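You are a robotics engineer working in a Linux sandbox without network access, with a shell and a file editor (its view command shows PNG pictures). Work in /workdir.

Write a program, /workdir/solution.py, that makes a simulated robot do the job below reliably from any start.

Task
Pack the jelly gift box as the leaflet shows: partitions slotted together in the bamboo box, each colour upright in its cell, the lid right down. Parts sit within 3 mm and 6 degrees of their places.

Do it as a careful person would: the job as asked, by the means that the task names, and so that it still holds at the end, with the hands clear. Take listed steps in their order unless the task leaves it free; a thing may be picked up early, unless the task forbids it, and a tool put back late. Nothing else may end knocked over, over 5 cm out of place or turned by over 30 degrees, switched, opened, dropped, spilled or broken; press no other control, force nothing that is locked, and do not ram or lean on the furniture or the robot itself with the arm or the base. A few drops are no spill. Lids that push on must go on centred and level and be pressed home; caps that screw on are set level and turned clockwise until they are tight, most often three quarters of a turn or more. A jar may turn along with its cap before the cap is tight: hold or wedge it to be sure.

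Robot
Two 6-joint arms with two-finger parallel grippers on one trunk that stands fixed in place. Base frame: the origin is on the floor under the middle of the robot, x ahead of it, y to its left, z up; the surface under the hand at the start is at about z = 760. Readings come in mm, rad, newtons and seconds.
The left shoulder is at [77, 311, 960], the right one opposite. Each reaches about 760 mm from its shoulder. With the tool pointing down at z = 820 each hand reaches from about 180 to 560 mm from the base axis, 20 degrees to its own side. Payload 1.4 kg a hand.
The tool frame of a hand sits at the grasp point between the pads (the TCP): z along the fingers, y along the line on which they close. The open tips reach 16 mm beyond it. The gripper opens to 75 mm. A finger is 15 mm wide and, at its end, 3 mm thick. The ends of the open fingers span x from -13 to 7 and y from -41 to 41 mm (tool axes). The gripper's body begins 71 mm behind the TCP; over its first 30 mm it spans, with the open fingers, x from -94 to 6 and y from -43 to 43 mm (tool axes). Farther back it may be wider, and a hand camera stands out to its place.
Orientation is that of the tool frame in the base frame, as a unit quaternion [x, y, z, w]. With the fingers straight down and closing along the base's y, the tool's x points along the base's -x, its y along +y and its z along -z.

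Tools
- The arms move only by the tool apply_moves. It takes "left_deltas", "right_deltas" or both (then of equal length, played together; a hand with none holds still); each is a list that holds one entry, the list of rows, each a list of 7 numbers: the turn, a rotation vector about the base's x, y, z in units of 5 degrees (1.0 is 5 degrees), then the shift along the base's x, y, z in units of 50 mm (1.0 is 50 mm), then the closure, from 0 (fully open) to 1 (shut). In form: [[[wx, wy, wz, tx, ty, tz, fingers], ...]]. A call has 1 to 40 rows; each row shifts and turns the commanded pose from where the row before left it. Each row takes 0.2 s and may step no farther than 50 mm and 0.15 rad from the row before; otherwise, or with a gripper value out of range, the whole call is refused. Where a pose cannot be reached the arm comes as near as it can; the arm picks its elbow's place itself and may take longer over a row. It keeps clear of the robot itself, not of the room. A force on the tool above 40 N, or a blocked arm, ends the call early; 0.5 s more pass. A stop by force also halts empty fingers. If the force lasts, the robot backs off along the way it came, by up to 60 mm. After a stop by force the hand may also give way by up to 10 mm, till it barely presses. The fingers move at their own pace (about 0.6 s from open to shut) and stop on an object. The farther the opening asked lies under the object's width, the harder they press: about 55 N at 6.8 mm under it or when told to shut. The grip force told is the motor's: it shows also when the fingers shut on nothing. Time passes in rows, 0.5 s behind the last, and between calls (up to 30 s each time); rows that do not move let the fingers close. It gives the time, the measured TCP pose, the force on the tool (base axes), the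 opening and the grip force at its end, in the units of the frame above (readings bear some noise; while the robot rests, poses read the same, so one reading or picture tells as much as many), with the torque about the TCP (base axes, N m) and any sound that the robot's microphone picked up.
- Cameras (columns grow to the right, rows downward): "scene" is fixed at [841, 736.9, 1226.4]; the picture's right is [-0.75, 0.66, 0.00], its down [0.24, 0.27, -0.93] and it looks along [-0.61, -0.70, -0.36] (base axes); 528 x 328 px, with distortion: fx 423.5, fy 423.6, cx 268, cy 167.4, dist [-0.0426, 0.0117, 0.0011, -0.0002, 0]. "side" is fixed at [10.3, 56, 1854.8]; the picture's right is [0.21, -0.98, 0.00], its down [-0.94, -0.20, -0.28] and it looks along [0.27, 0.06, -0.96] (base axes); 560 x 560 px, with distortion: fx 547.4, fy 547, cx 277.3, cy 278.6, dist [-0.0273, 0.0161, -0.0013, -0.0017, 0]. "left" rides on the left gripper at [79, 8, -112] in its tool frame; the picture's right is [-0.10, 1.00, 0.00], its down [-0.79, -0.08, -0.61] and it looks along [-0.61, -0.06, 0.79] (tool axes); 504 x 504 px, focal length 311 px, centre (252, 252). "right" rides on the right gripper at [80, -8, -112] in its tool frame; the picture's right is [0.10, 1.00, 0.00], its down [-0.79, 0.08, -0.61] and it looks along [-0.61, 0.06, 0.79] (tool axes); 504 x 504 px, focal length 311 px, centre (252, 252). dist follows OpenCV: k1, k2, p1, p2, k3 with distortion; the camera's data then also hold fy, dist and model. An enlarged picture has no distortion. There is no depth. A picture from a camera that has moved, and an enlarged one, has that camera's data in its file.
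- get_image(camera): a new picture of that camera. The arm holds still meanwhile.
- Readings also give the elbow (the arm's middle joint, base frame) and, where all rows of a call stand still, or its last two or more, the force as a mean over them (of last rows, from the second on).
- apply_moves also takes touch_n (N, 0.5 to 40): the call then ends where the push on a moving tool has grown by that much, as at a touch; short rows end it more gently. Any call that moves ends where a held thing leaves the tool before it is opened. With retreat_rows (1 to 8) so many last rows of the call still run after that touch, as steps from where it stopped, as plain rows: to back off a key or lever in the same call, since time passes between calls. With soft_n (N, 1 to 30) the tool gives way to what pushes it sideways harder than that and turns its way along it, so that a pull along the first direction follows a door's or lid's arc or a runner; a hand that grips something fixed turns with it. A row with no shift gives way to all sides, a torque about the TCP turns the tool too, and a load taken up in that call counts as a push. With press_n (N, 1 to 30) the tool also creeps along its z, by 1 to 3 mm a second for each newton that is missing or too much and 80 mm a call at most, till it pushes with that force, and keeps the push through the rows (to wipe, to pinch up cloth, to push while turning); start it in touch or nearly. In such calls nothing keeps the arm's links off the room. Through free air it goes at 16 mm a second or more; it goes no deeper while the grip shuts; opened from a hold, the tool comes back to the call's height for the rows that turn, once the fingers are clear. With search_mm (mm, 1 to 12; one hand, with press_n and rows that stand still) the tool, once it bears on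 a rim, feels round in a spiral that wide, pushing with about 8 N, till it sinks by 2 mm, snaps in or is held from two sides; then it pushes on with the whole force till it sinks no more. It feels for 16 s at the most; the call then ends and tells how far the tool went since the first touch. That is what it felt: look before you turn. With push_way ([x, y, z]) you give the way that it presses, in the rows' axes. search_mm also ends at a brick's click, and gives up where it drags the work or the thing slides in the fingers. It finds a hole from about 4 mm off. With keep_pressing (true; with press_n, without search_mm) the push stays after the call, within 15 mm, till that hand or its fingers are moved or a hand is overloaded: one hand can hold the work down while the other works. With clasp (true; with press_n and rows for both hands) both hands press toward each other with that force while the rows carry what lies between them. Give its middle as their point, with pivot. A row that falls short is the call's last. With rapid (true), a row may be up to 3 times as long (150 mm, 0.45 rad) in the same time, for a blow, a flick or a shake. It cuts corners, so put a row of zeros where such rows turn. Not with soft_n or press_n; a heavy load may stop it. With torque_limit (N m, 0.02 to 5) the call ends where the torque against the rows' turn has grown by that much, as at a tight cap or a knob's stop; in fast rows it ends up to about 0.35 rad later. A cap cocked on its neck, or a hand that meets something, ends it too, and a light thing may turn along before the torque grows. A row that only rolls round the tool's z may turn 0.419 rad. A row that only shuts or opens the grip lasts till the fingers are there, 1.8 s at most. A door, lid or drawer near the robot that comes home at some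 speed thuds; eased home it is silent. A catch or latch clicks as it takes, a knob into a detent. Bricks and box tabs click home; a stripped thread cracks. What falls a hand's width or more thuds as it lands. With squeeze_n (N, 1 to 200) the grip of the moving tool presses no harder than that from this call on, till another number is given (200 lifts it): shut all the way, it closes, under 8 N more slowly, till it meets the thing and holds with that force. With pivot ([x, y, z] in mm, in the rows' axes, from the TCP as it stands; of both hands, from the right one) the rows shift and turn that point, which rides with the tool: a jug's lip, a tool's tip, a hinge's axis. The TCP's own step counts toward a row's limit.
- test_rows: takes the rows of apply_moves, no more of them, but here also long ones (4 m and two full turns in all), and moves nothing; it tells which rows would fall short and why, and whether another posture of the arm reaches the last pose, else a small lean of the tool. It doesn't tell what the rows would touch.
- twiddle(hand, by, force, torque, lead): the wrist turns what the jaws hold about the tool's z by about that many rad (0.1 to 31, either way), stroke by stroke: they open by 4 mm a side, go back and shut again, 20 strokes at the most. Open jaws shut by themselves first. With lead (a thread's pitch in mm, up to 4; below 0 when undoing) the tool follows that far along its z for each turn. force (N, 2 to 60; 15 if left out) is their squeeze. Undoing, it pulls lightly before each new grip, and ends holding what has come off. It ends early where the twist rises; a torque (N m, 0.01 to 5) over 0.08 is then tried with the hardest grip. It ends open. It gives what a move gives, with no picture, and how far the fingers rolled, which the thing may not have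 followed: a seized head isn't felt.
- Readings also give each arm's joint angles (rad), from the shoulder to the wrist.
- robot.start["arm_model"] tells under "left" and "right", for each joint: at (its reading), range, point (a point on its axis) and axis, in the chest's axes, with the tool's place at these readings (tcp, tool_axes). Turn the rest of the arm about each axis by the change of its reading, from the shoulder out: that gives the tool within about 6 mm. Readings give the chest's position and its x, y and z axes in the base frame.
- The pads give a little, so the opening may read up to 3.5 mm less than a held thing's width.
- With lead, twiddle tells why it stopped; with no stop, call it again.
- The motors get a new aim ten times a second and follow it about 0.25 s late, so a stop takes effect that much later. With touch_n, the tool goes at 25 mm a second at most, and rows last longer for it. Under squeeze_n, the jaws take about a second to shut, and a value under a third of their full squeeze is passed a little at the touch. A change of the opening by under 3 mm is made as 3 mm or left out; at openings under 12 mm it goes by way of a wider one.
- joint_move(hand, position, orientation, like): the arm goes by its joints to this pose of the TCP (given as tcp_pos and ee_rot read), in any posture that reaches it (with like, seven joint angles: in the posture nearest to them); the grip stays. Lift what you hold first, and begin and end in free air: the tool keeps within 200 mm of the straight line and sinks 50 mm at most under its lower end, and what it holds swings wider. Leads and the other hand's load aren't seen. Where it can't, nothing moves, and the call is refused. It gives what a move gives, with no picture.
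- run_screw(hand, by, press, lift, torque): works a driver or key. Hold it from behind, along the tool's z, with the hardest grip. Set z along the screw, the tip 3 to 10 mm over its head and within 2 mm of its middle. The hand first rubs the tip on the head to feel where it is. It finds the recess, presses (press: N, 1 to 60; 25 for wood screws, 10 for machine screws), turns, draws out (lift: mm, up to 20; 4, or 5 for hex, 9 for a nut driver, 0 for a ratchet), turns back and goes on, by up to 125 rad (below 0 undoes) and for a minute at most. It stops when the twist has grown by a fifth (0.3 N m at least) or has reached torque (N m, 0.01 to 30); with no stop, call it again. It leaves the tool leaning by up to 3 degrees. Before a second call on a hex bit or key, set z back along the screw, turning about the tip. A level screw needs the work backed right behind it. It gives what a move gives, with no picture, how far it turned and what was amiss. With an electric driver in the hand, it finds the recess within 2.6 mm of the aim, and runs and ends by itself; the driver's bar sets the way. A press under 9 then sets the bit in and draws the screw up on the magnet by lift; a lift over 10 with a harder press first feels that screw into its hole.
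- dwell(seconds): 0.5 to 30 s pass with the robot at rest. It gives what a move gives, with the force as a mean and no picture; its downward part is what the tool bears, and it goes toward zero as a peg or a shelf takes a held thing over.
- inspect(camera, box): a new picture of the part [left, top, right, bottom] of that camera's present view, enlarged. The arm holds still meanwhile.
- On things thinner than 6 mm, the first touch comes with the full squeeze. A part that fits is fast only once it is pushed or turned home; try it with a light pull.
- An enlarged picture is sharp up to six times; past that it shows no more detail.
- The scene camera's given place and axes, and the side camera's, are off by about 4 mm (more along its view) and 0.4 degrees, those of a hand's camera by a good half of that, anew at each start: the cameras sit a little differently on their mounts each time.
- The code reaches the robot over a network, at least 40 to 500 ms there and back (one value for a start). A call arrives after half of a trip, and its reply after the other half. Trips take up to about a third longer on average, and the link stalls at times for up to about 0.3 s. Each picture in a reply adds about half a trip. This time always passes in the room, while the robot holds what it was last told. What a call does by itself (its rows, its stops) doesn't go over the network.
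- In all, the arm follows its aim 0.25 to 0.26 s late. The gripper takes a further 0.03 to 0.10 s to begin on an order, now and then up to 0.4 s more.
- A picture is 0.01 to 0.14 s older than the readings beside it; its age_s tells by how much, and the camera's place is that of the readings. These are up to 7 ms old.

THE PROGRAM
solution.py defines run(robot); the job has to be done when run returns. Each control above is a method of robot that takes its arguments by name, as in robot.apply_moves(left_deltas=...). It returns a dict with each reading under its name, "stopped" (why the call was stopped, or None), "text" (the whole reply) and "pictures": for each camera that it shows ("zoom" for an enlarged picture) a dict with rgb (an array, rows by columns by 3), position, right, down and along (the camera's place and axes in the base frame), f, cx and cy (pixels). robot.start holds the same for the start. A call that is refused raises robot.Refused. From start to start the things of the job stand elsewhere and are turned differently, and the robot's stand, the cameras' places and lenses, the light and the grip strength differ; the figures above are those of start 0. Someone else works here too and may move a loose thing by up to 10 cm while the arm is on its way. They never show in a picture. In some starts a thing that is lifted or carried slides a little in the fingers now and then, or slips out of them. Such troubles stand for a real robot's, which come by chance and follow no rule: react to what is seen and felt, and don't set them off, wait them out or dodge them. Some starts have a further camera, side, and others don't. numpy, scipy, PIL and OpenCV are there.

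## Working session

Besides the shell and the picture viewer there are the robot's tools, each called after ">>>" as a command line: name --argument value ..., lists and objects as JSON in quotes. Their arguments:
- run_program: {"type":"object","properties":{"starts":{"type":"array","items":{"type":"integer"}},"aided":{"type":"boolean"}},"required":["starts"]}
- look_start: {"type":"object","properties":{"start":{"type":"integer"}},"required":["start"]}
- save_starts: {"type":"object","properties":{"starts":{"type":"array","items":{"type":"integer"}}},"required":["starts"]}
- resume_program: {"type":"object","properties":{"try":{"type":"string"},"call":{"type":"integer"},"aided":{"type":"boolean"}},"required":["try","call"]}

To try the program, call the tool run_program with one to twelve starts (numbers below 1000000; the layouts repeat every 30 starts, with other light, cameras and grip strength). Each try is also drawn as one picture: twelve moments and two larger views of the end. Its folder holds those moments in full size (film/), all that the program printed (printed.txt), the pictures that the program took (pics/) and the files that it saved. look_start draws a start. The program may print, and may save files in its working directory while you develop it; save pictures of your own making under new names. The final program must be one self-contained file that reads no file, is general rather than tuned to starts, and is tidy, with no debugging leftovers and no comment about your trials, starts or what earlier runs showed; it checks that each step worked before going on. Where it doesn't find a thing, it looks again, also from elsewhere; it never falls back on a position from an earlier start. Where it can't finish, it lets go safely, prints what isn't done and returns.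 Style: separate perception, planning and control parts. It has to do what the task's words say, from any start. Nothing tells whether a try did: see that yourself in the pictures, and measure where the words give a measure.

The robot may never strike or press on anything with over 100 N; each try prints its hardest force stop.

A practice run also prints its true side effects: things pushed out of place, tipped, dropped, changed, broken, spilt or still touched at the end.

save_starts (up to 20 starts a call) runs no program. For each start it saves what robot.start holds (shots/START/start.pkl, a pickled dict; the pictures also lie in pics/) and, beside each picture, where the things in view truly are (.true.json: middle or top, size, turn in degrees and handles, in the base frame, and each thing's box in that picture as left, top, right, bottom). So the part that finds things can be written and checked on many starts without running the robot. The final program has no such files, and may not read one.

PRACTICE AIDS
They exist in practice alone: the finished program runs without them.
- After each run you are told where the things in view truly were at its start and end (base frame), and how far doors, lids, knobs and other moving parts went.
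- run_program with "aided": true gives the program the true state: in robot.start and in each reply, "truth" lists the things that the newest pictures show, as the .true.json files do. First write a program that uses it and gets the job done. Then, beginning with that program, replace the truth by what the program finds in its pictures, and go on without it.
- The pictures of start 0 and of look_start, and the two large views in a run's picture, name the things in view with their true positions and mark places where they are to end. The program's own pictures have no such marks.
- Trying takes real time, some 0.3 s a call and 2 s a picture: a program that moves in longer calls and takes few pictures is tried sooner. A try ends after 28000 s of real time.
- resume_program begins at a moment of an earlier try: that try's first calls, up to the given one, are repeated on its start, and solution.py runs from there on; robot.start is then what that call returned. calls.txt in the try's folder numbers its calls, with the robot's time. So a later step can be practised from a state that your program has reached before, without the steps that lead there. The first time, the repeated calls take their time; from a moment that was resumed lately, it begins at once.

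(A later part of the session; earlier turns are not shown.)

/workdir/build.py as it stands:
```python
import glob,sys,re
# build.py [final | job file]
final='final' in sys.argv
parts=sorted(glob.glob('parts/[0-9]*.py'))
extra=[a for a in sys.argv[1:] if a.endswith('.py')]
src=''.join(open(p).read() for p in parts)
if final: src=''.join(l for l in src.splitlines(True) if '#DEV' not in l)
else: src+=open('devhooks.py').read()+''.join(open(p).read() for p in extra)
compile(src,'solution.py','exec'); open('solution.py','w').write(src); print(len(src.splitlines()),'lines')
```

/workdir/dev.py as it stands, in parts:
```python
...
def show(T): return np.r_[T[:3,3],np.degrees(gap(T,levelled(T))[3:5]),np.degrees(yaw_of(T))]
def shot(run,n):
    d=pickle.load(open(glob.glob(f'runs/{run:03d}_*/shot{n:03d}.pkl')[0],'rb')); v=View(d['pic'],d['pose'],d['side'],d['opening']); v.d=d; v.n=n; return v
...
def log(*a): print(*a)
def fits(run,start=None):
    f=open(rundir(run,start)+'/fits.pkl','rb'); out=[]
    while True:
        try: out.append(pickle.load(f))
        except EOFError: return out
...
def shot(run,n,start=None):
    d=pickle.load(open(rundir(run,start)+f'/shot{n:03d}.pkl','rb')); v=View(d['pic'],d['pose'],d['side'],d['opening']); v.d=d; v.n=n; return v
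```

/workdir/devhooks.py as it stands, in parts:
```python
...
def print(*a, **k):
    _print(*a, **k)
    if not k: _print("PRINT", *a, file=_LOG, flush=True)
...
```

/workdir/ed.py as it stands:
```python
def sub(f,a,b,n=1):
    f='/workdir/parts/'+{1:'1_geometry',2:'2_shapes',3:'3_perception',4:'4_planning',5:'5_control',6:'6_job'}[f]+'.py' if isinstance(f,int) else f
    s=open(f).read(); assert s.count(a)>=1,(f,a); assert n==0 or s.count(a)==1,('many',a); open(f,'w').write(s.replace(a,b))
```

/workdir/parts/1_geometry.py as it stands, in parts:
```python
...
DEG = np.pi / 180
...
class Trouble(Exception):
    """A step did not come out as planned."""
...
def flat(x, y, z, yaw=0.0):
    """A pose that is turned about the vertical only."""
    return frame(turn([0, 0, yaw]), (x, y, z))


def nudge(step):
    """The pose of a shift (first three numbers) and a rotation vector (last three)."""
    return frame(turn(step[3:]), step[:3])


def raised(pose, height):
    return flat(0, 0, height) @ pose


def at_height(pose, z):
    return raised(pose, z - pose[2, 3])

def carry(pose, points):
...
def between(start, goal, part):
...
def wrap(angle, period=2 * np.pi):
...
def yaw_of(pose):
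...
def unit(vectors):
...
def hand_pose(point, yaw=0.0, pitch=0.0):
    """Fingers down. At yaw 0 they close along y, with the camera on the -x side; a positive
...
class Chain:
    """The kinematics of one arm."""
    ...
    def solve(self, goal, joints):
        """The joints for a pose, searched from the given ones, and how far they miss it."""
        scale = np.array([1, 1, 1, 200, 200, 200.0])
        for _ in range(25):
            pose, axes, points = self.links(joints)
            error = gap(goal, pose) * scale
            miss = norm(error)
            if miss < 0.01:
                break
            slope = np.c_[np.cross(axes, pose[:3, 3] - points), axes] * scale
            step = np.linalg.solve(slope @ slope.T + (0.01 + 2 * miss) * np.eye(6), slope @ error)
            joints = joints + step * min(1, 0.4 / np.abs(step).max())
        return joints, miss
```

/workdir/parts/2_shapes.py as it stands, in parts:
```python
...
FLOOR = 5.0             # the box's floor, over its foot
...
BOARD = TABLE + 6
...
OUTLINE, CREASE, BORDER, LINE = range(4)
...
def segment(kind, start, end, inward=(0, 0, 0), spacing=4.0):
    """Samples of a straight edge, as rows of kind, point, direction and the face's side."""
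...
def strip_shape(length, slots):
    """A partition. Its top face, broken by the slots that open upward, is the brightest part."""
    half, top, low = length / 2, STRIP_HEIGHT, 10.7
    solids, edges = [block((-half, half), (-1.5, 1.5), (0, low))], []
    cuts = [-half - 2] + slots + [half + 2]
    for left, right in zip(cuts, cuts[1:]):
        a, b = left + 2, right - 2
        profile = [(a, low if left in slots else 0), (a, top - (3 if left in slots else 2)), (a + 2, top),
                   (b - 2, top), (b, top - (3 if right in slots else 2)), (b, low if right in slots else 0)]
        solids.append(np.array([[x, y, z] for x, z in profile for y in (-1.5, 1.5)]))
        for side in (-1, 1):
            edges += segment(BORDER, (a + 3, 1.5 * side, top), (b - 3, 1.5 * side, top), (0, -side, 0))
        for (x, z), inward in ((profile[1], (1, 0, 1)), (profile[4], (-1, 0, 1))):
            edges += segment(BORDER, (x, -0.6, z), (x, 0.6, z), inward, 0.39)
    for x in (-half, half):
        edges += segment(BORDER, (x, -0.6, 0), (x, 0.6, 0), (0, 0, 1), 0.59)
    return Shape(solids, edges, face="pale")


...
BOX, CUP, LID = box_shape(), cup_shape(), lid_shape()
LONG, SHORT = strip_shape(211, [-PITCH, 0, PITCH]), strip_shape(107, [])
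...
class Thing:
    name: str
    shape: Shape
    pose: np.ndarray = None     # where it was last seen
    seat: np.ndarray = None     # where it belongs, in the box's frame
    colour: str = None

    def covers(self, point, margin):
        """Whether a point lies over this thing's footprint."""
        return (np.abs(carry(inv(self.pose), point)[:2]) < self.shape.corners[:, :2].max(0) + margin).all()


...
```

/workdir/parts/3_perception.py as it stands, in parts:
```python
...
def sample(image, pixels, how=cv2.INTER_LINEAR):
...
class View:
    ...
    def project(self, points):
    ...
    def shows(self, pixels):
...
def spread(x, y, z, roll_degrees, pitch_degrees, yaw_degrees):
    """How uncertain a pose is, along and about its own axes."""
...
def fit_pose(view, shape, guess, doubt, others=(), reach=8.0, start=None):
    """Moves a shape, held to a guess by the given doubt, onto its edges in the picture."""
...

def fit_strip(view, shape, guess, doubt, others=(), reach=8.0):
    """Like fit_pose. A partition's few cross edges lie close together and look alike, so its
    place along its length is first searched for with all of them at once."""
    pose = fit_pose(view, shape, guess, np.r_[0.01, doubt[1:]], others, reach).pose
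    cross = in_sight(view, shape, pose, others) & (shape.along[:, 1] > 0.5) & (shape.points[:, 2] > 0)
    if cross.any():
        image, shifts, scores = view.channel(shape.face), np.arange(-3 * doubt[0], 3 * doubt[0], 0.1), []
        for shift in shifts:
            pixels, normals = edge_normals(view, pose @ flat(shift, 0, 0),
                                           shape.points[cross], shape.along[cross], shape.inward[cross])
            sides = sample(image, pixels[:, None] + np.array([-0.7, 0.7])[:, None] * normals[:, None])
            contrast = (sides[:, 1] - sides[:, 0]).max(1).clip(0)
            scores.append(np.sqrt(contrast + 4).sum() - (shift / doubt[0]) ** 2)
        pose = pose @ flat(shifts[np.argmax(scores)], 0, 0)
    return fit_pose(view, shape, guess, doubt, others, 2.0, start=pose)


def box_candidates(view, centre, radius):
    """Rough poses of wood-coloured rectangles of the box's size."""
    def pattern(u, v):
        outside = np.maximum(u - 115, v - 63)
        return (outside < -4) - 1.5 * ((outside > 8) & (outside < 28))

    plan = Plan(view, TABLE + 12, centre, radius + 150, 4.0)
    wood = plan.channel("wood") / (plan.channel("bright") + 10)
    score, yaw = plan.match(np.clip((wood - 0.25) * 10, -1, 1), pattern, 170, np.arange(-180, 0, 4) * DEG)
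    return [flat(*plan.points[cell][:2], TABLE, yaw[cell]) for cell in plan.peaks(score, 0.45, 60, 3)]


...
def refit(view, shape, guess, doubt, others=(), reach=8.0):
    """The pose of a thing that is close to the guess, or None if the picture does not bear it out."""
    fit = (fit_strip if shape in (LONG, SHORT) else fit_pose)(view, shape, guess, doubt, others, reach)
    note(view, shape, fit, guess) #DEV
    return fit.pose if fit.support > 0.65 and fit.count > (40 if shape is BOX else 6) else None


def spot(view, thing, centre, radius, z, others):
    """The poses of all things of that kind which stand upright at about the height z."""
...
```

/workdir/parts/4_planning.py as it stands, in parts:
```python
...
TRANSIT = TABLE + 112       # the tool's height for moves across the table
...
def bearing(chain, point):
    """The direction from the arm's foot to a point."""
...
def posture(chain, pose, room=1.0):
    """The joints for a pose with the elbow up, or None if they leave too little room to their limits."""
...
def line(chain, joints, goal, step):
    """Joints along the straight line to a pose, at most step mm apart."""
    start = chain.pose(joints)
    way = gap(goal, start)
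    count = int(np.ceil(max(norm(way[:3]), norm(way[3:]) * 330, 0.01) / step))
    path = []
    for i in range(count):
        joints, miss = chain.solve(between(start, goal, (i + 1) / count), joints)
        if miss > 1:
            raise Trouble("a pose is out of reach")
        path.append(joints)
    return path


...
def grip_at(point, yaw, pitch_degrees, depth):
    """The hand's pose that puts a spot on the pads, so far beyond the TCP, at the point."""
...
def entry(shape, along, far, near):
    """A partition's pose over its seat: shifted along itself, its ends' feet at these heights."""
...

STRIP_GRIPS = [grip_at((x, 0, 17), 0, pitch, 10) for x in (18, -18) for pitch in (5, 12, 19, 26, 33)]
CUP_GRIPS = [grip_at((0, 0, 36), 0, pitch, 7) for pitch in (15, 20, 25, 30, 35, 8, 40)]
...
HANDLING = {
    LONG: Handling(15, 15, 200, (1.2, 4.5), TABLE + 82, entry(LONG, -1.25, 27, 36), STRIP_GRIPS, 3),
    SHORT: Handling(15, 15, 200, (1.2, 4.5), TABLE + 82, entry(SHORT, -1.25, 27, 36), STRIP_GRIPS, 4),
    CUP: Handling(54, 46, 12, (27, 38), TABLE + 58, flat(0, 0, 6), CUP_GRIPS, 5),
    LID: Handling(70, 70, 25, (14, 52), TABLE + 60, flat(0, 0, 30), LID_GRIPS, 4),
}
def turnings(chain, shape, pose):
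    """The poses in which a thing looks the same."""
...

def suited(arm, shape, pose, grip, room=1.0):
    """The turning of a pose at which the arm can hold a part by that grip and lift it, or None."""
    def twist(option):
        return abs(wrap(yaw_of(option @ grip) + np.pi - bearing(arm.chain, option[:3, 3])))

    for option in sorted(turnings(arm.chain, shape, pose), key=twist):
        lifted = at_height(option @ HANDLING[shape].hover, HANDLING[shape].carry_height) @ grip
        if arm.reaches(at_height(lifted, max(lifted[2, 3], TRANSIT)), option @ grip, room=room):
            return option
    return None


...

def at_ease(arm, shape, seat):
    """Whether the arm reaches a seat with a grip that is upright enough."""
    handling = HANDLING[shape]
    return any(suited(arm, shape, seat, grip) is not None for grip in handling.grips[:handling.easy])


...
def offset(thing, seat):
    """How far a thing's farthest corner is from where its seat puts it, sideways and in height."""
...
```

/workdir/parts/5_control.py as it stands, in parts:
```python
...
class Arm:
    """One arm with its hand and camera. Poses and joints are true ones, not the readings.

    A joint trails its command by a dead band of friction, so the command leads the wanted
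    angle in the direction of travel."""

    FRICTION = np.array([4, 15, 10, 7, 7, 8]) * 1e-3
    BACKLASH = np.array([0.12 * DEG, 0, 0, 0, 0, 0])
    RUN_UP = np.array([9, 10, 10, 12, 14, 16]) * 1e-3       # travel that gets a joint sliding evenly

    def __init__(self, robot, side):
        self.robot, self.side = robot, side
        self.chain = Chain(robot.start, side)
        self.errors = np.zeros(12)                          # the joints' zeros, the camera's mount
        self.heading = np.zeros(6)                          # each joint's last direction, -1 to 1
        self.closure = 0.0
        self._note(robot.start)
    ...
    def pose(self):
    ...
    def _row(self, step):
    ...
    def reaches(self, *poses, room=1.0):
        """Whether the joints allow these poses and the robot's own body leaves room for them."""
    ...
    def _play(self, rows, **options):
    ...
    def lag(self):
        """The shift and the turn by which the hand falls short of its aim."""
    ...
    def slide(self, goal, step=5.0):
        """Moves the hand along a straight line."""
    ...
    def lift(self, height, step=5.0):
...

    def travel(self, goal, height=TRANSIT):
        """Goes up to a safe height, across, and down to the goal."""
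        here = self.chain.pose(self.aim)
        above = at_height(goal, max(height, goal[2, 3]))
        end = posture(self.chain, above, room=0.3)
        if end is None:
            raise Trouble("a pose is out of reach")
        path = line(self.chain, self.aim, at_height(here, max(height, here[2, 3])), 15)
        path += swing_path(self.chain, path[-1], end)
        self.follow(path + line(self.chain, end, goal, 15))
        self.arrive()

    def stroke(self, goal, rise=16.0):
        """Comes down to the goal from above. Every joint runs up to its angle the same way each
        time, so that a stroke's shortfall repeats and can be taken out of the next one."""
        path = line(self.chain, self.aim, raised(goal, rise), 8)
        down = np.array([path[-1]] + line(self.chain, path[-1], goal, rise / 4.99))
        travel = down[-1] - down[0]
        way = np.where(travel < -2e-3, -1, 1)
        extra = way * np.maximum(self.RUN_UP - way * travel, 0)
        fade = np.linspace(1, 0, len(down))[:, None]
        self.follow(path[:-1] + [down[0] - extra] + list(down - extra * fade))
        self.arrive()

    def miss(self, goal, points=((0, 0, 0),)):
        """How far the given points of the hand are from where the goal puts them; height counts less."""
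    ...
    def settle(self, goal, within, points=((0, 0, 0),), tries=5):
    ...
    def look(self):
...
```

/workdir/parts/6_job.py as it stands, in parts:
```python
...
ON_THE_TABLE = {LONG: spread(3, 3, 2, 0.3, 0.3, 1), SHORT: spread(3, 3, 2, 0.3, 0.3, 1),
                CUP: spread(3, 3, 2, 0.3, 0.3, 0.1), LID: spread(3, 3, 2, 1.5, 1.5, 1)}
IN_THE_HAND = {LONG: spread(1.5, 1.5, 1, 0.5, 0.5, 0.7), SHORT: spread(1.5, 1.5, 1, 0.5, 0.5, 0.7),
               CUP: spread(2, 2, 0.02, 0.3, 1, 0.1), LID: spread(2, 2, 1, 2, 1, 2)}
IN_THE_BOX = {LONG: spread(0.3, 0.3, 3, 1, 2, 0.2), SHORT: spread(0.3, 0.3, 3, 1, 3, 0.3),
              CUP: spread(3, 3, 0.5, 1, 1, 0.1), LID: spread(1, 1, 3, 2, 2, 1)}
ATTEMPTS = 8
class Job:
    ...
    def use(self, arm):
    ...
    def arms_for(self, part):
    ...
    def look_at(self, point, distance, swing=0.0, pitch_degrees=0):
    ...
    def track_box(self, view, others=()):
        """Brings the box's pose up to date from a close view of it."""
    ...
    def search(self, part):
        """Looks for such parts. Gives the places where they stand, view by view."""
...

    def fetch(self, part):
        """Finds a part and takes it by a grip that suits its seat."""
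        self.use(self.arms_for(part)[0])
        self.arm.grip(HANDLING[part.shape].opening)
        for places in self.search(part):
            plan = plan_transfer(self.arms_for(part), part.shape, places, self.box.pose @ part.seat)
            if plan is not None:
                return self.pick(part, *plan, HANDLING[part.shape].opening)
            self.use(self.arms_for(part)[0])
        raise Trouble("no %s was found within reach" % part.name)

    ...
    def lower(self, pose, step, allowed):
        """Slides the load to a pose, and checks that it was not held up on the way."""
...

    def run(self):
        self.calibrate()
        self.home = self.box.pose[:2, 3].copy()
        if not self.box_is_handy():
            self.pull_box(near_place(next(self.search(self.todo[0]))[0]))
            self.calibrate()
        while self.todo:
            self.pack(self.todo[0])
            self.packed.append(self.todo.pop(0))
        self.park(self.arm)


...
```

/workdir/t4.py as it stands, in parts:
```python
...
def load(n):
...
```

View /workdir/v/a.png

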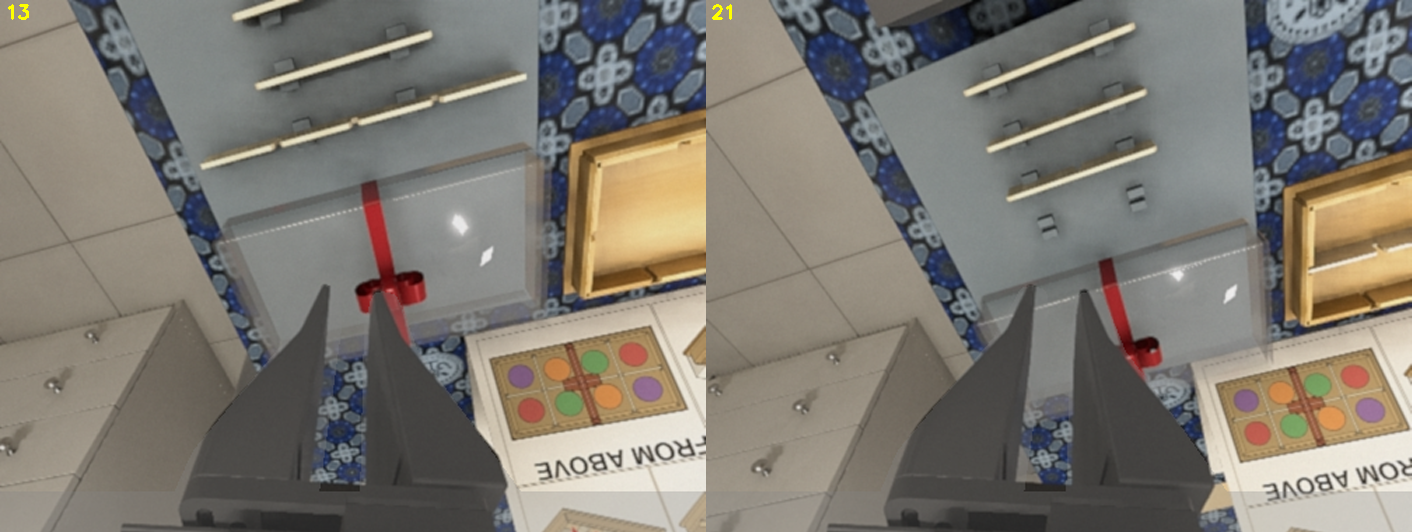

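```bash
cd /workdir && ls -t *.py | head -30 | tr '\n' ' '; grep -l "body.pkl" *.py runs/*/solution.py; tail -32 $(grep -l "test_rows" runs/01[89]*/solution.py | tail -1); cat runs/019_start0/printed.txt | cut -c1-220 | head -50
```

```text
t7.py solution.py rep.py an9.py g3.py an8.py devhooks.py ed.py sh.py dev.py t6.py t5.py t4.py t3.py g2.py g1.py build.py t2.py t1.py an7.py exp4.py arm0.py an6.py exp3.py reach.py an5.py an4.py vis0.py an3.py an2.py an8.py
an9.py
_print = print
def print(*a, **k):
    _print(*a, **k)
    if not k: _print("PRINT", *a, file=_LOG, flush=True)
def keep(view, arm, reply):
    view.n = len(SHOTS)
    SHOTS.append(1)
    pic = reply["pictures"][arm.side]
    view.truth = reply.get("truth")
    pickle.dump(dict(pic=pic, pose=view.pose, side=arm.side, opening=arm.opening, tool=arm.pose, truth=reply.get("truth"),
                     time=reply.get("time_s"), errors=arm.errors), open("shot%03d.pkl" % view.n, "wb"))
def note(view, shape, fit, guess):
    pickle.dump((view.n, NAMES[shape], fit.pose, guess, fit.support, fit.count), open("fits.pkl", "ab"))
    c = carry(fit.pose, [0, 0, shape.corners[:, 2].max() / 2]); tr = ""
    T = [t for t in view.truth or [] if t["name"].endswith(TRUE[shape])]
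    if T:
        t = min(T, key=lambda t: norm(c - t["centre"])); tr = "err %s yaw %s tilt %s" % (c - t["centre"], t["yaw"], t["tilt"])
    if fit.support > .6 or sys._getframe(2).f_code.co_name != "spot": log("    #%d %s" % (view.n, NAMES[shape]), show(fit.pose), "%.2f %d" % (fit.support, fit.count), tr)
def show(T): return np.r_[T[:3,3],np.degrees(gap(T,levelled(T))[3:5]),np.degrees(yaw_of(T))]
def run(robot):
    j=Job(robot); L,R=j.left,j.right
    j.park(L); j.park(R)
    rng=np.random.default_rng(0); out=[]
    for i in range(520):
        arm=(L,R)[i%2]; s=1 if arm is L else -1
        p=np.array([400,s*rng.uniform(60,430),rng.choice([rng.uniform(780,880),rng.uniform(780,1000)])])
        yaw=rng.uniform(-100,100)*DEG; pitch=rng.uniform(-20,35)*DEG
        g=hand_pose(p,yaw,pitch); e=flat(-300,0,0)@g
        if posture(arm.chain,g) is None: continue
        rows=[np.r_[st[3:]/(5*DEG),st[:3]/50,0].tolist() for st in (gap(g,arm.command),gap(e,g))]
        out.append((arm.side,g,robot.test_rows(**{arm.side+'_deltas':[rows]})['text']))
    pickle.dump(out,open('out.pkl','wb'))
```

```bash
cd /workdir && cat an9.py | head -50; python - <<'E'
import pickle,numpy as np
o=pickle.load(open('/workdir/runs/019_start0/out.pkl','rb'))
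for x in o[:3]: print(x[0],x[1][:3,3],x[2])
E
cat g3.py | head -40
```

```text
from dev import *
D=[(s,T,75.) for s,T,r in pickle.load(open('body.pkl','rb'))]+pickle.load(open('runs/020_start2/out.pkl','rb'))
Ts=np.array([d[1] for d in D]); op=np.array([d[2] for d in D]); sg=np.array([1 if d[0]=='left' else -1 for d in D]); print(len(D))
def clear(p,each=False):
    X0,Z0,cx=p[:3]; out=[]
    sph=p[3:].reshape(-1,4)
    for i,(x,y,z,r) in enumerate(sph):
        for side in ((1,-1) if i<NS else (1,)):
            yy=side*(y+op/2*(i<NF)) if i<NS else sg*y
            P=np.einsum('nij,nj->ni',Ts[:,:3,:3],np.c_[x+0*op,yy+0*op,z+0*op])+Ts[:,:3,3]
            a,b=P[:,0]-X0,P[:,2]-Z0
            d=np.hypot(a.clip(0),b.clip(0))+np.minimum(np.maximum(a,b),0)
            d2=np.hypot(P[:,0]-60,np.abs(P[:,1])-300)-cx
            out+= [d-r,d2-r]
    return np.array(out) if each else np.min(out,0)
NF,NS=2,3
p0=np.array([155,850,50, -3,2,5,20, -10,10,-55,30, -30,30,-90,25, 79,8,-112,35, 0,0,-160,45.])
r=least_squares(lambda p:np.r_[clear(p),(p-p0)*.05],p0,loss='soft_l1',f_scale=2)
p=r.x; e=clear(p); print(p[:3],p[3:].reshape(-1,4)); print(np.percentile(e,[0,1,5,50,95,99,100]))
print(np.bincount(clear(p,True).argmin(0)))
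np.set_printoptions(precision=0)
for i in np.argsort(-np.abs(e))[:14]:
    T=Ts[i]; print(T[:3,3],round(wrap(yaw_of(T)+np.pi)/DEG),round(np.arcsin(-T[2,0])/DEG),round(op[i]),round(e[i]),clear(p,True)[:,i].argmin())
left [400.         295.67582431 806.97867138] left hand would fall short: row 2 (row 2: the arm would meet the robot's body; short by 144.0 mm and 0.0 rad; no clear posture reaches the last pose from here)
right [ 400.         -284.45523703  852.9496561 ] right hand would fall short: row 2 (row 2: the arm would meet the robot's body; short by 109.0 mm and 0.0 rad; no clear posture reaches the last pose from here)
left [400.          61.01324506 787.38882657] left hand would fall short: row 2 (row 2: the arm would meet the robot's body; short by 136.0 mm and 0.0 rad; no clear posture reaches the last pose from here)
import re
def run(robot):
    j=Job(robot); L,R=j.left,j.right
    j.park(L); j.park(R)
    def limit(arm,g):
        e=flat(-250,0,0)@g
        rows=[np.r_[st[3:]/(5*DEG),st[:3]/50,arm.closure].tolist() for st in (gap(g,arm.command),gap(e,g))]
        t=robot.test_rows(**{arm.side+'_deltas':[rows]})['text']
        m=re.search(r"row 2 \(row 2: the arm would meet the robot's body; short by ([\d.]+) mm",t)
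        return int(g[0,3]-250+float(m[1])) if m and 'row 1' not in t else -1
    for op in (75,15):
        R.grip(op)
        for y,yaw in ((-352,90),(-388,-90),(-250,90)):
            print(op,y,yaw,[(pi,ro,limit(R,frame(turn([0,ro*DEG,0]))@flat(0,0,0)@hand_pose((0,0,0),yaw*DEG,pi*DEG)+np.c_[np.zeros((4,3)),[350,y,793,0]])) for pi in (-15,5,26) for ro in (0,10,20)])
        print(op,'z',[(z,limit(R,hand_pose((350,-352,z),90*DEG,5*DEG))) for z in range(770,920,10)])
    rng=np.random.default_rng(1); out=[]
    L.grip(56)
    for i in range(300):
        arm=(L,R)[i%2]; s=1 if arm is L else -1
        p=np.array([350,s*rng.uniform(60,430),rng.choice([rng.uniform(780,880),rng.uniform(780,1000)])])
        g=hand_pose(p,rng.uniform(-100,100)*DEG,rng.uniform(-20,35)*DEG)
        if posture(arm.chain,g) is None: continue
        x=limit(arm,g)
        if x>0: g[0,3]=x; out.append((arm.side,g,arm.opening))
    pickle.dump(out,open('out.pkl','wb'))
```

```bash
cd /workdir && cat runs/020_start2/printed.txt | cut -c1-260; python an9.py | head -9; python - <<'E'
import pickle,sys
sys.path.insert(0,'/workdir')
from dev import *
for st in (0,2,5,16,18,19):
    d=shot(21,21,st).d; s=pickle.load(open(f'shots/{st}/start.pkl','rb')); c=Chain(s,'right')
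    T=hand_pose((190,-352,793),90*DEG,5*DEG); q=posture(c,T,0); 
    print(st,d['side'],(d['errors'][:6]/DEG), None if q is None else show(c.pose(q-d['errors'][:6])))
E
```

```text
75 -352 90 [(-15, 0, 228), (-15, 10, 221), (-15, 20, 215), (5, 0, 228), (5, 10, 218), (5, 20, 208), (26, 0, -1), (26, 10, 219), (26, 20, 208)]
75 -388 -90 [(-15, 0, 227), (-15, 10, 217), (-15, 20, 206), (5, 0, 228), (5, 10, 217), (5, 20, 206), (26, 0, 228), (26, 10, 218), (26, 20, 207)]
75 -250 90 [(-15, 0, 228), (-15, 10, 221), (-15, 20, 215), (5, 0, 228), (5, 10, 218), (5, 20, 208), (26, 0, 228), (26, 10, 219), (26, 20, 208)]
75 z [(770, 228), (780, 228), (790, 228), (800, 228), (810, 224), (820, 220), (830, 216), (840, 213), (850, 209), (860, 208), (870, 205), (880, 195), (890, 195), (900, 193), (910, 192)]
15 -352 90 [(-15, 0, 208), (-15, 10, 200), (-15, 20, 190), (5, 0, 200), (5, 10, 188), (5, 20, 179), (26, 0, -1), (26, 10, -1), (26, 20, 180)]
15 -388 -90 [(-15, 0, 196), (-15, 10, 187), (-15, 20, 178), (5, 0, 196), (5, 10, 187), (5, 20, 176), (26, 0, 206), (26, 10, 186), (26, 20, 177)]
15 -250 90 [(-15, 0, 208), (-15, 10, 200), (-15, 20, 190), (5, 0, 200), (5, 10, 188), (5, 20, 179), (26, 0, 201), (26, 10, 190), (26, 20, 180)]
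15 z [(770, 208), (780, 205), (790, 200), (800, 200), (810, 195), (820, 192), (830, 187), (840, 184), (850, 180), (860, 179), (870, 176), (880, 169), (890, 166), (900, 165), (910, 161)]
632
[137.09 850.5   34.05] [[   6.05    4.16    2.28   30.78]
 [  -6.74    9.46  -51.38   46.99]
 [-252.58   66.78 -238.97   59.35]
 [ 113.64   10.23 -126.58   19.28]
 [ -64.76   79.43  -54.21    7.72]]
[-50.37 -31.78 -12.07  -0.03   8.36  17.37  43.82]
[105   1 109   1 133  16 110  31   0   0   0   0  34  86   3   3]
[ 139. -395.  938.] -54 6 15 -50 13
0 right [ 0.87  0.1  -0.17 -3.67  0.42 -3.95] [ 170.09 -349.5   792.92  -15.62 -175.04  -95.2 ]
2 right [-1.28  0.17  0.75  2.73 -1.46  3.15] [ 210.25 -355.82  797.36  -14.12  175.87  -85.37]
5 left [-0.34  0.22 -0.41 -1.43  0.07 -1.15] [ 181.14 -349.62  792.16   -2.86 -178.1   -90.96]
16 right [-0.61  0.29 -0.03 -1.03 -1.88 -2.08] [ 184.38 -355.48  794.52   -4.66 -178.66  -91.51]
18 right [-0.75  0.59 -0.31  3.65  1.55 -0.86] [ 205.49 -348.12  793.26   -0.63  175.71  -89.69]
19 right [ 0.78  0.07  0.3  -0.78  1.47  2.32] [ 190.97 -349.3   793.38   -4.71  179.53  -88.49]
```

```bash
cd /workdir && cat > e1.py <<'E'
from ed import sub
sub(2,'''        for (x, z), inward in ((profile[1], (1, 0, 1)), (profile[4], (-1, 0, 1))):
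            edges += segment(BORDER, (x, -0.6, z), (x, 0.6, z), inward, 0.39)
    for x in (-half, half):
        edges += segment(BORDER, (x, -0.6, 0), (x, 0.6, 0), (0, 0, 1), 0.59)
''','')
s=open('parts/3_perception.py').read()
a=s.index('def fit_strip('); b=s.index('def box_candidates')
s=s[:a]+'''def paleness(rgb):
    """From -1 to 1: how well colours match a partition's, in light or in shade."""
    tint = np.log((rgb[..., 2] + 2) / (rgb[..., 0] + 2))
    return np.where(rgb.min(-1) > 205, 1, np.clip(2 - np.abs(tint + 0.27) / 0.09, -1, 1))


def end_contrasts(view, shape, pose, shifts):
    """For each end in sight and each lengthwise shift: how clearly a partition's colour stops there."""
    half, steps, contrasts = shape.corners[:, 0].max(), np.arange(-3.75, 4, 0.5), []
    for sign in (1, -1):
        profile = np.array([(half, 0, 0), (half, 0, 20), (half - 2, 0, 22), (half - 7, 0, 22)]) * [sign, 1, 1]
        pixels = view.project(carry(pose, profile))
        inward = unit(pixels[3] - pixels[2])
        corner = profile[(pixels @ inward).argmin()]
        if view.shows(view.project(carry(pose, [corner + (3 * sign, 0, 0), corner]))).all():
            ends = view.project(carry(pose, corner + np.outer(shifts, (1, 0, 0))))
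            across = sample(view.rgb, ends[:, None] + steps[:, None] * inward)
            contrasts.append((paleness(across) * np.sign(steps)).mean(1))
    return contrasts


def fit_strip(view, shape, guess, doubt, others=(), reach=8.0):
    """Like fit_pose. A partition's place along its length is found from where its colour ends."""
    across = np.r_[0.01, doubt[1:]]
    pose = fit_pose(view, shape, guess, across, others, reach).pose
    shifts = np.linspace(-4, 4, 161) * doubt[0]
    contrasts = end_contrasts(view, shape, pose, shifts)
    best = np.argmax(sum(contrasts) - 0.02 * (shifts / doubt[0]) ** 2)
    shift = flat(shifts[best], 0, 0)
    fit = fit_pose(view, shape, guess @ shift, across, others, 2.0, start=pose @ shift)
    top = view.project(carry(fit.pose, shape.points * [1, 0, 1]))
    if fit.count and view.shows(top).any():
        fit.support = min(fit.support, 1 + paleness(sample(view.rgb, top[view.shows(top), None])).mean() / 2)
    fit.ends = [contrast[best] for contrast in contrasts]
    fit.pale = paleness(sample(view.rgb, top[view.shows(top), None])).mean() if view.shows(top).any() else -1
    return fit


'''+s[b:]
open('parts/3_perception.py','w').write(s)
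E
python e1.py && cat > t7.py <<'E'
from dev import *
for run,st in ((21,0),(21,2),(21,5),(21,16),(21,18),(21,19),(17,9)):
    print('start',st); last=None; k=0
    for f in fits(run,st):
        if f[1] not in('LONG','SHORT') or f[4]<.55: continue
        v=shot(run,f[0],st); sh=globals()[f[1]]
        loc=inv(v.d['tool'])@f[2]
        inhand=v.opening<4; 
        if inhand and f[1]=='LONG': continue
        d=IN_THE_HAND[sh] if inhand else spread(3,3,2,.3,.3,2)
        r=fit_strip(v,sh,f[3],d,(),6 if not inhand else 8)
        c=carry(r.pose,[0,0,11]); T=[t for t in v.d['truth'] if t['name']==f[1].lower()+' partition']; e=min([norm(c-t['centre']) for t in T]+[99])
        if inhand: print('  H%d %.1f(%.1f) s%.2f e%.2f'%(f[0],(inv(r.pose)@v.d['tool'])[0,3],(inv(f[2])@v.d['tool'])[0,3],r.support,min(r.ends+[1])),end='')
        elif e>24 or r.support<.9 or min(r.ends+[1])<.5 or r.pale<.5: print('\n  ',f[0],f[1],'FALSE' if e>24 else 'true','sup %.2f pale %.2f'%(r.support,r.pale),np.array(r.ends),end='')
    print()
E
python t7.py
```

```text
start 0Traceback (most recent call last):
  File "/workdir/t7.py", line 8, in <module>
    inhand=v.opening<4;
           ^^^^^^^^^
AttributeError: 'View' object has no attribute 'opening'
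```

```bash
cd /workdir && sed -i "s/v.opening<4/v.d['opening']<4/" t7.py && python t7.py | cut -c1-700
```

```text
start 0

   14 SHORT FALSE sup 0.73 pale 0.55 [0.]
   18 LONG true sup 1.00 pale 1.00 [0.99 0.2 ]
   19 SHORT FALSE sup 0.59 pale -0.81 [0. 0.]
   20 SHORT true sup 0.90 pale 1.00 []  H21 14.1(13.8) s1.00 e0.89  H22 13.5(13.8) s0.96 e0.89  H23 13.6(13.7) s1.00 e0.93
   25 SHORT FALSE sup 0.60 pale -0.80 [0. 0.]  H27 15.3(15.0) s1.00 e0.88  H28 15.0(15.0) s1.00 e0.88  H29 15.3(15.1) s1.00 e0.98
   31 SHORT FALSE sup 0.60 pale -0.79 [0. 0.]  H33 16.3(16.1) s1.00 e0.88  H34 16.1(16.1) s0.96 e0.97  H35 16.1(16.0) s1.00 e0.98
start 2

   20 LONG true sup 1.00 pale 1.00 [0.65 0.22]
   21 SHORT FALSE sup 0.60 pale -0.79 [-0.02  0.  ]
   21 SHORT FALSE sup 0.60 pale -0.80 [ 0.52 -0.1 ]  H25 14.8(15.1) s1.00 e0.86  H26 15.0(17.8) s0.77 e0.98  H27 15.1(18.0) s0.85 e0.98  H28 15.0(17.9) s0.81 e0.96  H29 15.1(18.0) s0.89 e0.97  H30 15.1(17.9) s0.93 e0.97  H31 15.1(17.9) s0.93 e0.97  H32 15.0(17.9) s0.70 e0.95  H33 15.1(17.9) s0.85 e0.96  H34 15.1(17.9) s0.93 e0.97  H35 15.0(17.9) s0.74 e0.95  H36 15.1(17.9) s0.89 e0.98  H37 15.0(17.9) s0.81 e0.96  H38 15.1(17.9) s0.93 e0.97  H39 15.0(17.9) s0.78 e0.96  H40 15.1(17.9) s0.89 e0.96  H41 15.1(17.9) s0.85 e0.97  H42 15.0(17.8) s0.81 e0.97  H43 15.0(17.9) s0.77 e0.96  H44 15.1(17.9) s0.93 e0.96
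start 5

   27 LONG FALSE sup 0.80 pale -0.39 [0.   0.15]
   33 LONG true sup 0.98 pale 0.99 [0.29 0.85]  H36 15.0(15.2) s0.92 e0.92  H37 15.2(18.0) s0.96 e1.00  H38 15.2(18.0) s0.96 e1.00  H39 15.2(18.0) s0.96 e1.00  H40 15.1(17.9) s0.96 e1.00
   42 SHORT FALSE sup 0.72 pale 0.08 [-0.02  0.4 ]  H44 14.9(15.0) s0.92 e0.88  H45 15.0(15.0) s0.96 e0.92  H46 15.0(17.7) s1.00 e0.84  H47 15.0(17.8) s1.00 e1.00  H48 15.1(17.8) s0.96 e0.96  H49 15.0(17.7) s0.96 e0.99  H50 15.3(17.7) s1.00 e1.00  H51 15.0(17.7) s0.96 e0.94  H52 15.1(17.7) s1.00 e0.99  H53 15.0(17.7) s0.96 e0.96  H54 15.0(17.7) s0.96 e0.98  H58 14.7(14.8) s0.92 e0.90  H59 14.8(17.6) s0.96 e1.00  H60 15.0(17.6) s1.00 e1.00  H61 14.9(17.6) s0.96 e0.98  H62 14.9(17.6) s1.00 e1.00  H63 14.9(17.7) s1.00 e1.00  H64 15.0(17.6) s0.96 e0.98  H65 15.0(17.6) s1.00 e1.00  H66 14.9(17.6) s1.00 e1.00
start 16

   28 LONG FALSE sup 0.82 pale -0.07 [0.03]
   30 LONG FALSE sup 0.82 pale -0.15 [0.]
   32 LONG FALSE sup 0.81 pale -0.07 [0.08]
   34 LONG FALSE sup 0.81 pale -0.08 [0.04]
   36 LONG FALSE sup 0.83 pale -0.08 [0.06]
   36 LONG FALSE sup 0.87 pale -0.02 [0.]
   38 LONG FALSE sup 0.82 pale -0.07 [0.02]
   40 LONG FALSE sup 0.78 pale -0.07 [0.08]
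   40 LONG FALSE sup 0.81 pale -0.00 [0.]
   42 LONG FALSE sup 0.86 pale -0.04 [0.01]
start 18

   13 LONG FALSE sup 0.71 pale -0.59 [0.27 0.02]
   13 LONG FALSE sup 0.73 pale 0.31 [0.]
   28 LONG FALSE sup 0.67 pale -0.65 [0.26 0.06]
   28 LONG FALSE sup 0.66 pale -0.68 [0.   0.03]
   29 SHORT FALSE sup 0.70 pale 0.81 [0.  0.2]
   29 SHORT FALSE sup 0.67 pale 0.78 [0.2]
start 19

   14 SHORT FALSE sup 0.50 pale -1.00 [0. 0.]
   18 LONG true sup 1.00 pale 0.98 [0.   0.93]
   19 SHORT FALSE sup 0.53 pale -0.93 [0.48 0.  ]  H21 14.5(14.4) s1.00 e0.90  H22 14.6(14.5) s1.00 e0.99  H23 14.7(14.5) s1.00 e0.87  H24 14.5(14.5) s1.00 e0.58  H28 14.6(14.6) s1.00 e0.91  H29 14.6(14.7) s1.00 e0.85  H30 14.5(14.6) s1.00 e0.81
   32 SHORT FALSE sup 0.52 pale -0.96 [0.74 0.  ]  H34 14.5(14.4) s1.00 e0.91  H35 14.7(14.5) s1.00 e0.77  H36 14.3(14.4) s1.00 e0.75
start 9

   20 LONG true sup 1.00 pale 0.92 [ 1.   -0.13]  H23 12.9(12.7) s1.00 e0.96  H24 12.1(12.7) s0.86 e0.89  H25 12.3(12.7) s0.95 e0.94  H30 13.4(13.6) s1.00 e0.89  H31 13.2(13.5) s0.96 e0.91  H32 13.4(13.5) s1.00 e0.99  H37 14.1(14.2) s1.00 e0.88  H38 14.1(14.2) s0.96 e0.97  H39 14.1(14.2) s1.00 e0.99
```

```bash
cd /workdir && cat > e1.py <<'E'
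from ed import sub
sub(3,'''    top = view.project(carry(fit.pose, shape.points * [1, 0, 1]))
    if fit.count and view.shows(top).any():
        fit.support = min(fit.support, 1 + paleness(sample(view.rgb, top[view.shows(top), None])).mean() / 2)
    fit.ends = [contrast[best] for contrast in contrasts]
    fit.pale = paleness(sample(view.rgb, top[view.shows(top), None])).mean() if view.shows(top).any() else -1
    return fit
''','''    fit.support = (fit.support + min((contrast[best] for contrast in contrasts), default=0.45)) / 2
    return fit
''')
sub(3,'''    fit = (fit_strip if shape in (LONG, SHORT) else fit_pose)(view, shape, guess, doubt, others, reach)''',
'''    fit = (fit_strip if shape in (LONG, SHORT) and doubt[0] > 1 else fit_pose)(view, shape, guess, doubt, others, reach)''')
sub(1,'''            joints = joints + step * min(1, 0.4 / np.abs(step).max())''',
'''            joints = np.clip(joints + step * min(1, 0.4 / np.abs(step).max()), *self.limits.T)''')
sub(4,'''    """Joints along the straight line to a pose, at most step mm apart."""''','''    """Joints along the straight line to a pose, or as near to it as they can, at most step mm apart."""''')
sub(4,'''        joints, miss = chain.solve(between(start, goal, (i + 1) / count), joints)
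        if miss > 1:
            raise Trouble("a pose is out of reach")
''','''        joints = chain.solve(between(start, goal, (i + 1) / count), joints)[0]
''')
sub(4,'''STRIP_GRIPS = [grip_at((x, 0, 17), 0, pitch, 10) for x in (18, -18) for pitch in (5, 12, 19, 26, 33)]''',
'''LONG_GRIPS = [grip_at((-33, 0, 19), 0, pitch, 10) for pitch in (5, 12, 19, 26, 33)]
SHORT_GRIPS = [grip_at((x, 0, 17), 0, pitch, 10) for x in (18, -18) for pitch in (5, 12, 19, 26, 33)]''')
sub(4,"entry(LONG, -1.25, 27, 36), STRIP_GRIPS, 3)","entry(LONG, -1.25, 27, 36), LONG_GRIPS, 3)")
sub(4,"entry(SHORT, -1.25, 27, 36), STRIP_GRIPS, 4)","entry(SHORT, -1.25, 27, 36), SHORT_GRIPS, 4)")
s=open('parts/4_planning.py').read()
a=s.index('def suited('); b=s.index('def at_ease')
s=s[:a]+'''def leaned(pose, degrees):
    """A partition's pose, with its top leaned away from the robot."""
    pivot = flat(0, 0, 14)
    return pose @ pivot @ nudge([0, 0, 0, -np.sign(pose[0, 1]) * degrees * DEG, 0, 0]) @ inv(pivot)


def suited(arm, shape, pose, grip, room=1.0, lean=0):
    """The turning of a pose at which the arm can hold a part by that grip and lift it, or None."""
    def twist(option):
        return abs(wrap(yaw_of(option @ grip) + np.pi - bearing(arm.chain, option[:3, 3])))

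    for option in sorted(turnings(arm.chain, shape, pose), key=twist):
        hand = leaned(option, lean) @ grip
        lifted = at_height(leaned(option, lean) @ HANDLING[shape].hover, HANDLING[shape].carry_height) @ grip
        if arm.reaches(at_height(lifted, max(lifted[2, 3], TRANSIT)), hand, room=room):
            return option
    return None


@dataclass
class Transfer:
    arm: "Arm"
    start: np.ndarray       # the part's pose, turned to suit the arm
    grip: np.ndarray
    lean: float             # of the hand, in degrees, to keep it off the robot's body


def plan_transfer(arms, shape, places, goal):
    """A way to take a part from one of the places, by a grip that also suits the goal; or None."""
    for lean in (0, 6, 12, 18) if shape is SHORT else (0,):
        for arm in arms:
            for grip in HANDLING[shape].grips:
                if suited(arm, shape, goal, grip) is not None:
                    for place in places:
                        start = suited(arm, shape, place, grip, lean=lean)
                        if start is not None:
                            return Transfer(arm, start, grip, lean)
    return None


'''+s[b:]
open('parts/4_planning.py','w').write(s)
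sub(5,"RUN_UP = np.array([9, 10, 10, 12, 14, 16]) * 1e-3 ","RUN_UP = np.array([9, 24, 16, 12, 14, 16]) * 1e-3 ")
sub(5,"way = np.where(travel < -2e-3, -1, 1)","way = np.where(travel < -self.RUN_UP / 4, -1, 1)")
sub(5,'''    def travel(self, goal''','''    def urge(self, depth):
        """Adds a way down to this move and all later ones."""
        self._play([self._row(np.array([0, 0, -depth / 2, 0, 0, 0]))] * 2)

    def travel(self, goal''')
sub(2,'''    colour: str = None
''','''    colour: str = None
    stop: np.ndarray = None     # where in the box it is, or is being taken to
''')
s=open('parts/6_job.py').read()
a=s.index('    def fetch('); 
s=s[:a]+'''    def plan(self, part, places):
        """A transfer of the part to its seat, or else to a free cell from which it can go on."""
        arms, box = self.arms_for(part), self.box.pose
        cells = [other.seat for other in self.todo[::-1] if other.shape is part.shape is CUP and other is not part]
        for stop in [part.seat] + cells:
            transfer = plan_transfer(arms, part.shape, places, box @ stop)
            if transfer and (stop is part.seat or plan_transfer(arms, part.shape, [box @ stop], box @ part.seat)):
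                return transfer, stop
        return None

    def fetch(self, part):
        """Finds a part and takes it."""
        self.use(self.arms_for(part)[0])
        self.arm.grip(HANDLING[part.shape].opening)
        for places in self.search(part):
            plan = self.plan(part, places)
            if plan:
                return self.pick(part, *plan, HANDLING[part.shape].opening)
        raise Trouble("no %s was found within reach" % part.name)

    def descend(self, pose):
        self.arm.settle(raised(pose, 16), 2.0, tries=3)
        self.arm.slide(pose, 3)
        if -self.arm.lag[2] > 6:
            raise Trouble("the fingers came down on something")

    def pick(self, part, transfer, stop, opening):
        arm, grip = transfer.arm, transfer.grip
        self.use(arm)
        arm.grip(opening)
        arm.travel(raised(leaned(transfer.start, transfer.lean) @ flat(-12, 0, 0) @ grip, 45))
        view = arm.look()
        doubt = (ON_THE_TABLE if part.stop is None or part.shape is CUP else IN_THE_BOX)[part.shape]
        part.pose = refit(view, part.shape, transfer.start, doubt, (), 12)
        if part.pose is None:
            raise Trouble("the %s is not where it was" % part.name)
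        crowded = part.shape is LONG and part.stop is None and self.shorts_are_crowded(view, part)
        self.descend(leaned(part.pose, transfer.lean) @ grip)
        log("at grip", arm.lag[:3], "lean", transfer.lean) #DEV
        arm.grip(0, HANDLING[part.shape].squeeze)
        log("gripped", arm.opening, arm.lag[:3]) #DEV
        self.held = inv(grip)
        self.held[[0, 2], 3] = (inv(arm.pose) @ leaned(part.pose, transfer.lean))[[0, 2], 3]
        self.load, self.origin, part.stop = part, part.pose, stop
        self.check_hold()
        if crowded:
            arm.slide(flat(22, 0, 0) @ part.pose @ grip, 3)
            log("board shift", arm.lag[:3]) #DEV
            arm.slide(flat(19, 0, 0) @ part.pose @ grip, 3)
            self.origin = arm.pose @ self.held
        arm.lift(30, 4)
        self.check_hold()
        self.track_load(arm.look())

    def shorts_are_crowded(self, view, long_partition):
        """Whether the board must go out a little, led by its long partition, to free the short
        ones from the robot's body."""
        shorts = spot(view, Thing("short partition", SHORT), long_partition.pose[:2, 3], 120, BOARD, [long_partition])
        return any(suited(self.arm, SHORT, short, SHORT_GRIPS[1], lean=6) is None for short in shorts)

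    def check_hold(self):
        least, most = HANDLING[self.load.shape].widths
        if not least < self.arm.opening < most:
            part, self.load, self.load.stop = self.load, None, None
            log("EVENT lost", self.arm.opening, show(self.arm.pose @ self.held)) #DEV
            self.arm.grip(HANDLING[part.shape].release)
            raise Trouble("the %s is not in the hand" % part.name)

    def track_load(self, view):
        """Brings the pose of the part in the hand up to date."""
        shape, guess = self.load.shape, self.arm.pose @ self.held
        pose = refit(view, shape, guess, IN_THE_HAND[shape])
        if pose is None:
            pose = refit(view, shape, guess, AFTER_A_SLIP[shape], (), 24)
        if pose is None:
            raise Trouble("the %s is not seen in the hand" % self.load.name)
        log("held moved", show(inv(self.held) @ inv(self.arm.pose) @ pose)) #DEV
        self.load.pose, self.held = pose, inv(self.arm.pose) @ pose

    # ---- Setting it in ----

    def carry_over(self):
        """Carries the load over its place. Gives that place, turned as the load will sit in it."""
        arm, part, handling = self.arm, self.load, HANDLING[self.load.shape]
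        seat = suited(arm, part.shape, self.box.pose @ part.stop, inv(self.held), room=0.5)
        if seat is None:
            raise Trouble("the seat of the %s is out of reach" % part.name)
        above = at_height(seat @ handling.hover, handling.carry_height) @ inv(self.held)
        back = flat(above[0, 3] - arm.pose[0, 3], 0, 0) @ at_height(arm.pose, above[2, 3])
        if part.shape is LID and back[0, 3] < arm.pose[0, 3] - 30 and arm.reaches(back):
            arm.travel(back, back[2, 3])
        arm.travel(above, above[2, 3])
        return inv(self.box.pose) @ seat

    def line_up(self, seat, within):
        """Brings the load to its hover, by eye."""
        arm, part = self.arm, self.load
        half = part.shape.corners[:, 0].max()
        for attempt in range(6):
            self.check_hold()
            view = arm.look()
            self.track_load(view)
            self.track_box(view, [part])
            goal = self.box.pose @ seat @ HANDLING[part.shape].hover @ inv(self.held)
            ends = carry(self.held, [(-half, 0, 0), (half, 0, 0)])
            log("line up %.1f" % arm.miss(goal, ends), show(inv(self.box.pose @ seat) @ part.pose)) #DEV
            if arm.miss(goal, ends) < within + 0.15 * attempt:
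                return
            arm.settle(goal, within, ends, tries=4)
        raise Trouble("the %s does not come to rest over its seat" % part.name)

    def lower(self, pose, step, allowed):
        """Slides the load to a pose. If it stays too high even when urged on, it is held up."""
        self.arm.slide(pose @ inv(self.held), step)
        if -self.arm.lag[2] > allowed - 1:
            self.arm.urge(4)
        log("lowered", self.arm.lag * [1, 1, 1, 1e3, 1e3, 1e3], self.arm.force) #DEV
        self.check_hold()
        if -self.arm.lag[2] > allowed:
            raise Trouble("the %s is held up" % self.load.name)

    def slot_in(self, seat, attempt):
        """One end goes into its groove first and feels for its back, then the other end follows."""
        seat = seat @ flat((0, 0, -1.5, 1.5)[attempt % 4], 0, 0)
        self.line_up(seat, 0.9)
        shape, seat = self.load.shape, self.box.pose @ seat
        self.lower(seat @ entry(shape, -1.25, 17.5, 26.5), 2, 3)
        self.lower(seat @ entry(shape, 2.5, 17.5, 26.5), 1, 4)
        self.lower(seat @ entry(shape, 2.5, 12, 12), 2, 5)
        self.lower(seat @ entry(shape, 2, -4, -4), 2, 8)

    def stand_in(self, seat):
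        """Once the cup stands on the floor its height is known, and a look tells its place exactly."""
        for attempt in range(4):
            self.line_up(seat, 1.0)
            self.lower(raised(self.box.pose @ seat, -4), 1.5, 12)
            view = self.arm.look()
            self.track_box(view, [Thing("cup", CUP, self.arm.pose @ self.held)])
            guess = self.box.pose @ at_height(inv(self.box.pose) @ self.arm.pose @ self.held, FLOOR)
            self.held = inv(self.arm.pose) @ guess
            self.track_load(view)
            log("standing", show(inv(self.box.pose @ seat) @ self.load.pose)) #DEV
            if offset(self.load, self.box.pose @ seat)[0] < 1.5 + 0.2 * attempt:
                return
            self.arm.lift(10, 3)

    def cover(self, seat):
        self.line_up(seat, 1.0)
        self.lower(raised(self.box.pose @ seat, -8), 2, 14)

    def let_go(self):
        self.arm.grip(HANDLING[self.load.shape].release)
        self.load = None
        self.arm.lift(35, 4)

    def set_in(self, attempt):
        seat = self.carry_over()
        if self.load.shape is CUP:
            self.stand_in(seat)
        elif self.load.shape is LID:
            self.cover(seat)
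        else:
            self.slot_in(seat, attempt)
        self.let_go()

    def inspect(self, part):
        """Looks from the side at a part that was set in. Gives whether it sits in its seat."""
        seat = self.box.pose @ part.stop
        across = wrap(yaw_of(seat) + np.pi / 2 - bearing(self.arm.chain, seat[:3, 3]), np.pi)
        view = self.look_at(seat[:3, 3], 290 if part.shape is LID else 220, across * (part.shape is not CUP), 15)
        if view is None:
            raise Trouble("there is no view of the %s" % part.name)
        self.track_box(view, [Thing(part.name, part.shape, seat)])
        part.pose = refit(view, part.shape, self.box.pose @ part.stop, IN_THE_BOX[part.shape], (), 12)
        if part.pose is None:
            part.stop = None
            raise Trouble("the %s is not in the box" % part.name)
        aside, high = offset(part, self.box.pose @ part.seat)
        log("seated %.1f %.1f" % (aside, high), show(inv(self.box.pose @ part.seat) @ part.pose)) #DEV
        return aside < 2.3 and high < 2.5

    def retake(self, part):
        """Takes hold of a part that is in the box, but not yet in its seat."""
        plan = self.plan(part, [part.pose])
        if plan is None:
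            raise Trouble("the %s cannot be taken again" % part.name)
        self.pick(part, *plan, HANDLING[part.shape].release)

    def back_off(self):
        try:
            self.arm.lift(25, 4)
            if self.load:
                self.check_hold()
        except Trouble as trouble:
            print("While backing off:", trouble)

    # ---- The steps in their order ----

    def pack(self, part):
        for attempt in range(ATTEMPTS):
            try:
                log("=====", part.name, attempt) #DEV
                if part.stop is None:
                    self.fetch(part)
                if self.load:
                    self.set_in(attempt)
                if self.inspect(part):
                    return
                self.retake(part)
            except Trouble as trouble:
                print("Trying again:", trouble)
                self.back_off()
        raise Trouble("the %s could not be packed" % part.name)

'''+s[s.index('    def run(self):'):]
s=s.replace('''IN_THE_BOX = {''','''AFTER_A_SLIP = {LONG: spread(3, 1.5, 3, 0.5, 5, 0.7), SHORT: spread(3, 1.5, 3, 0.5, 5, 0.7),
                CUP: spread(4, 2, 3, 1, 5, 0.1), LID: spread(5, 5, 5, 6, 3, 4)}
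IN_THE_BOX = {''').replace("CUP: spread(2, 2, 0.02, 0.3, 1, 0.1)","CUP: spread(2, 2, 0.02, 0.3, 0.5, 0.1)")
open('parts/6_job.py','w').write(s)
E
python e1.py && python build.py && python - <<'E'
import sys; sys.path.insert(0,'/workdir')
from dev import *
for y in (90,-90): print(carry(leaned(flat(200,-300,766,y*DEG),10),[0,0,22]))
E
```

```text
1408 lines
[ 201.39 -300.    787.88]
[ 201.39 -300.    787.88]
```

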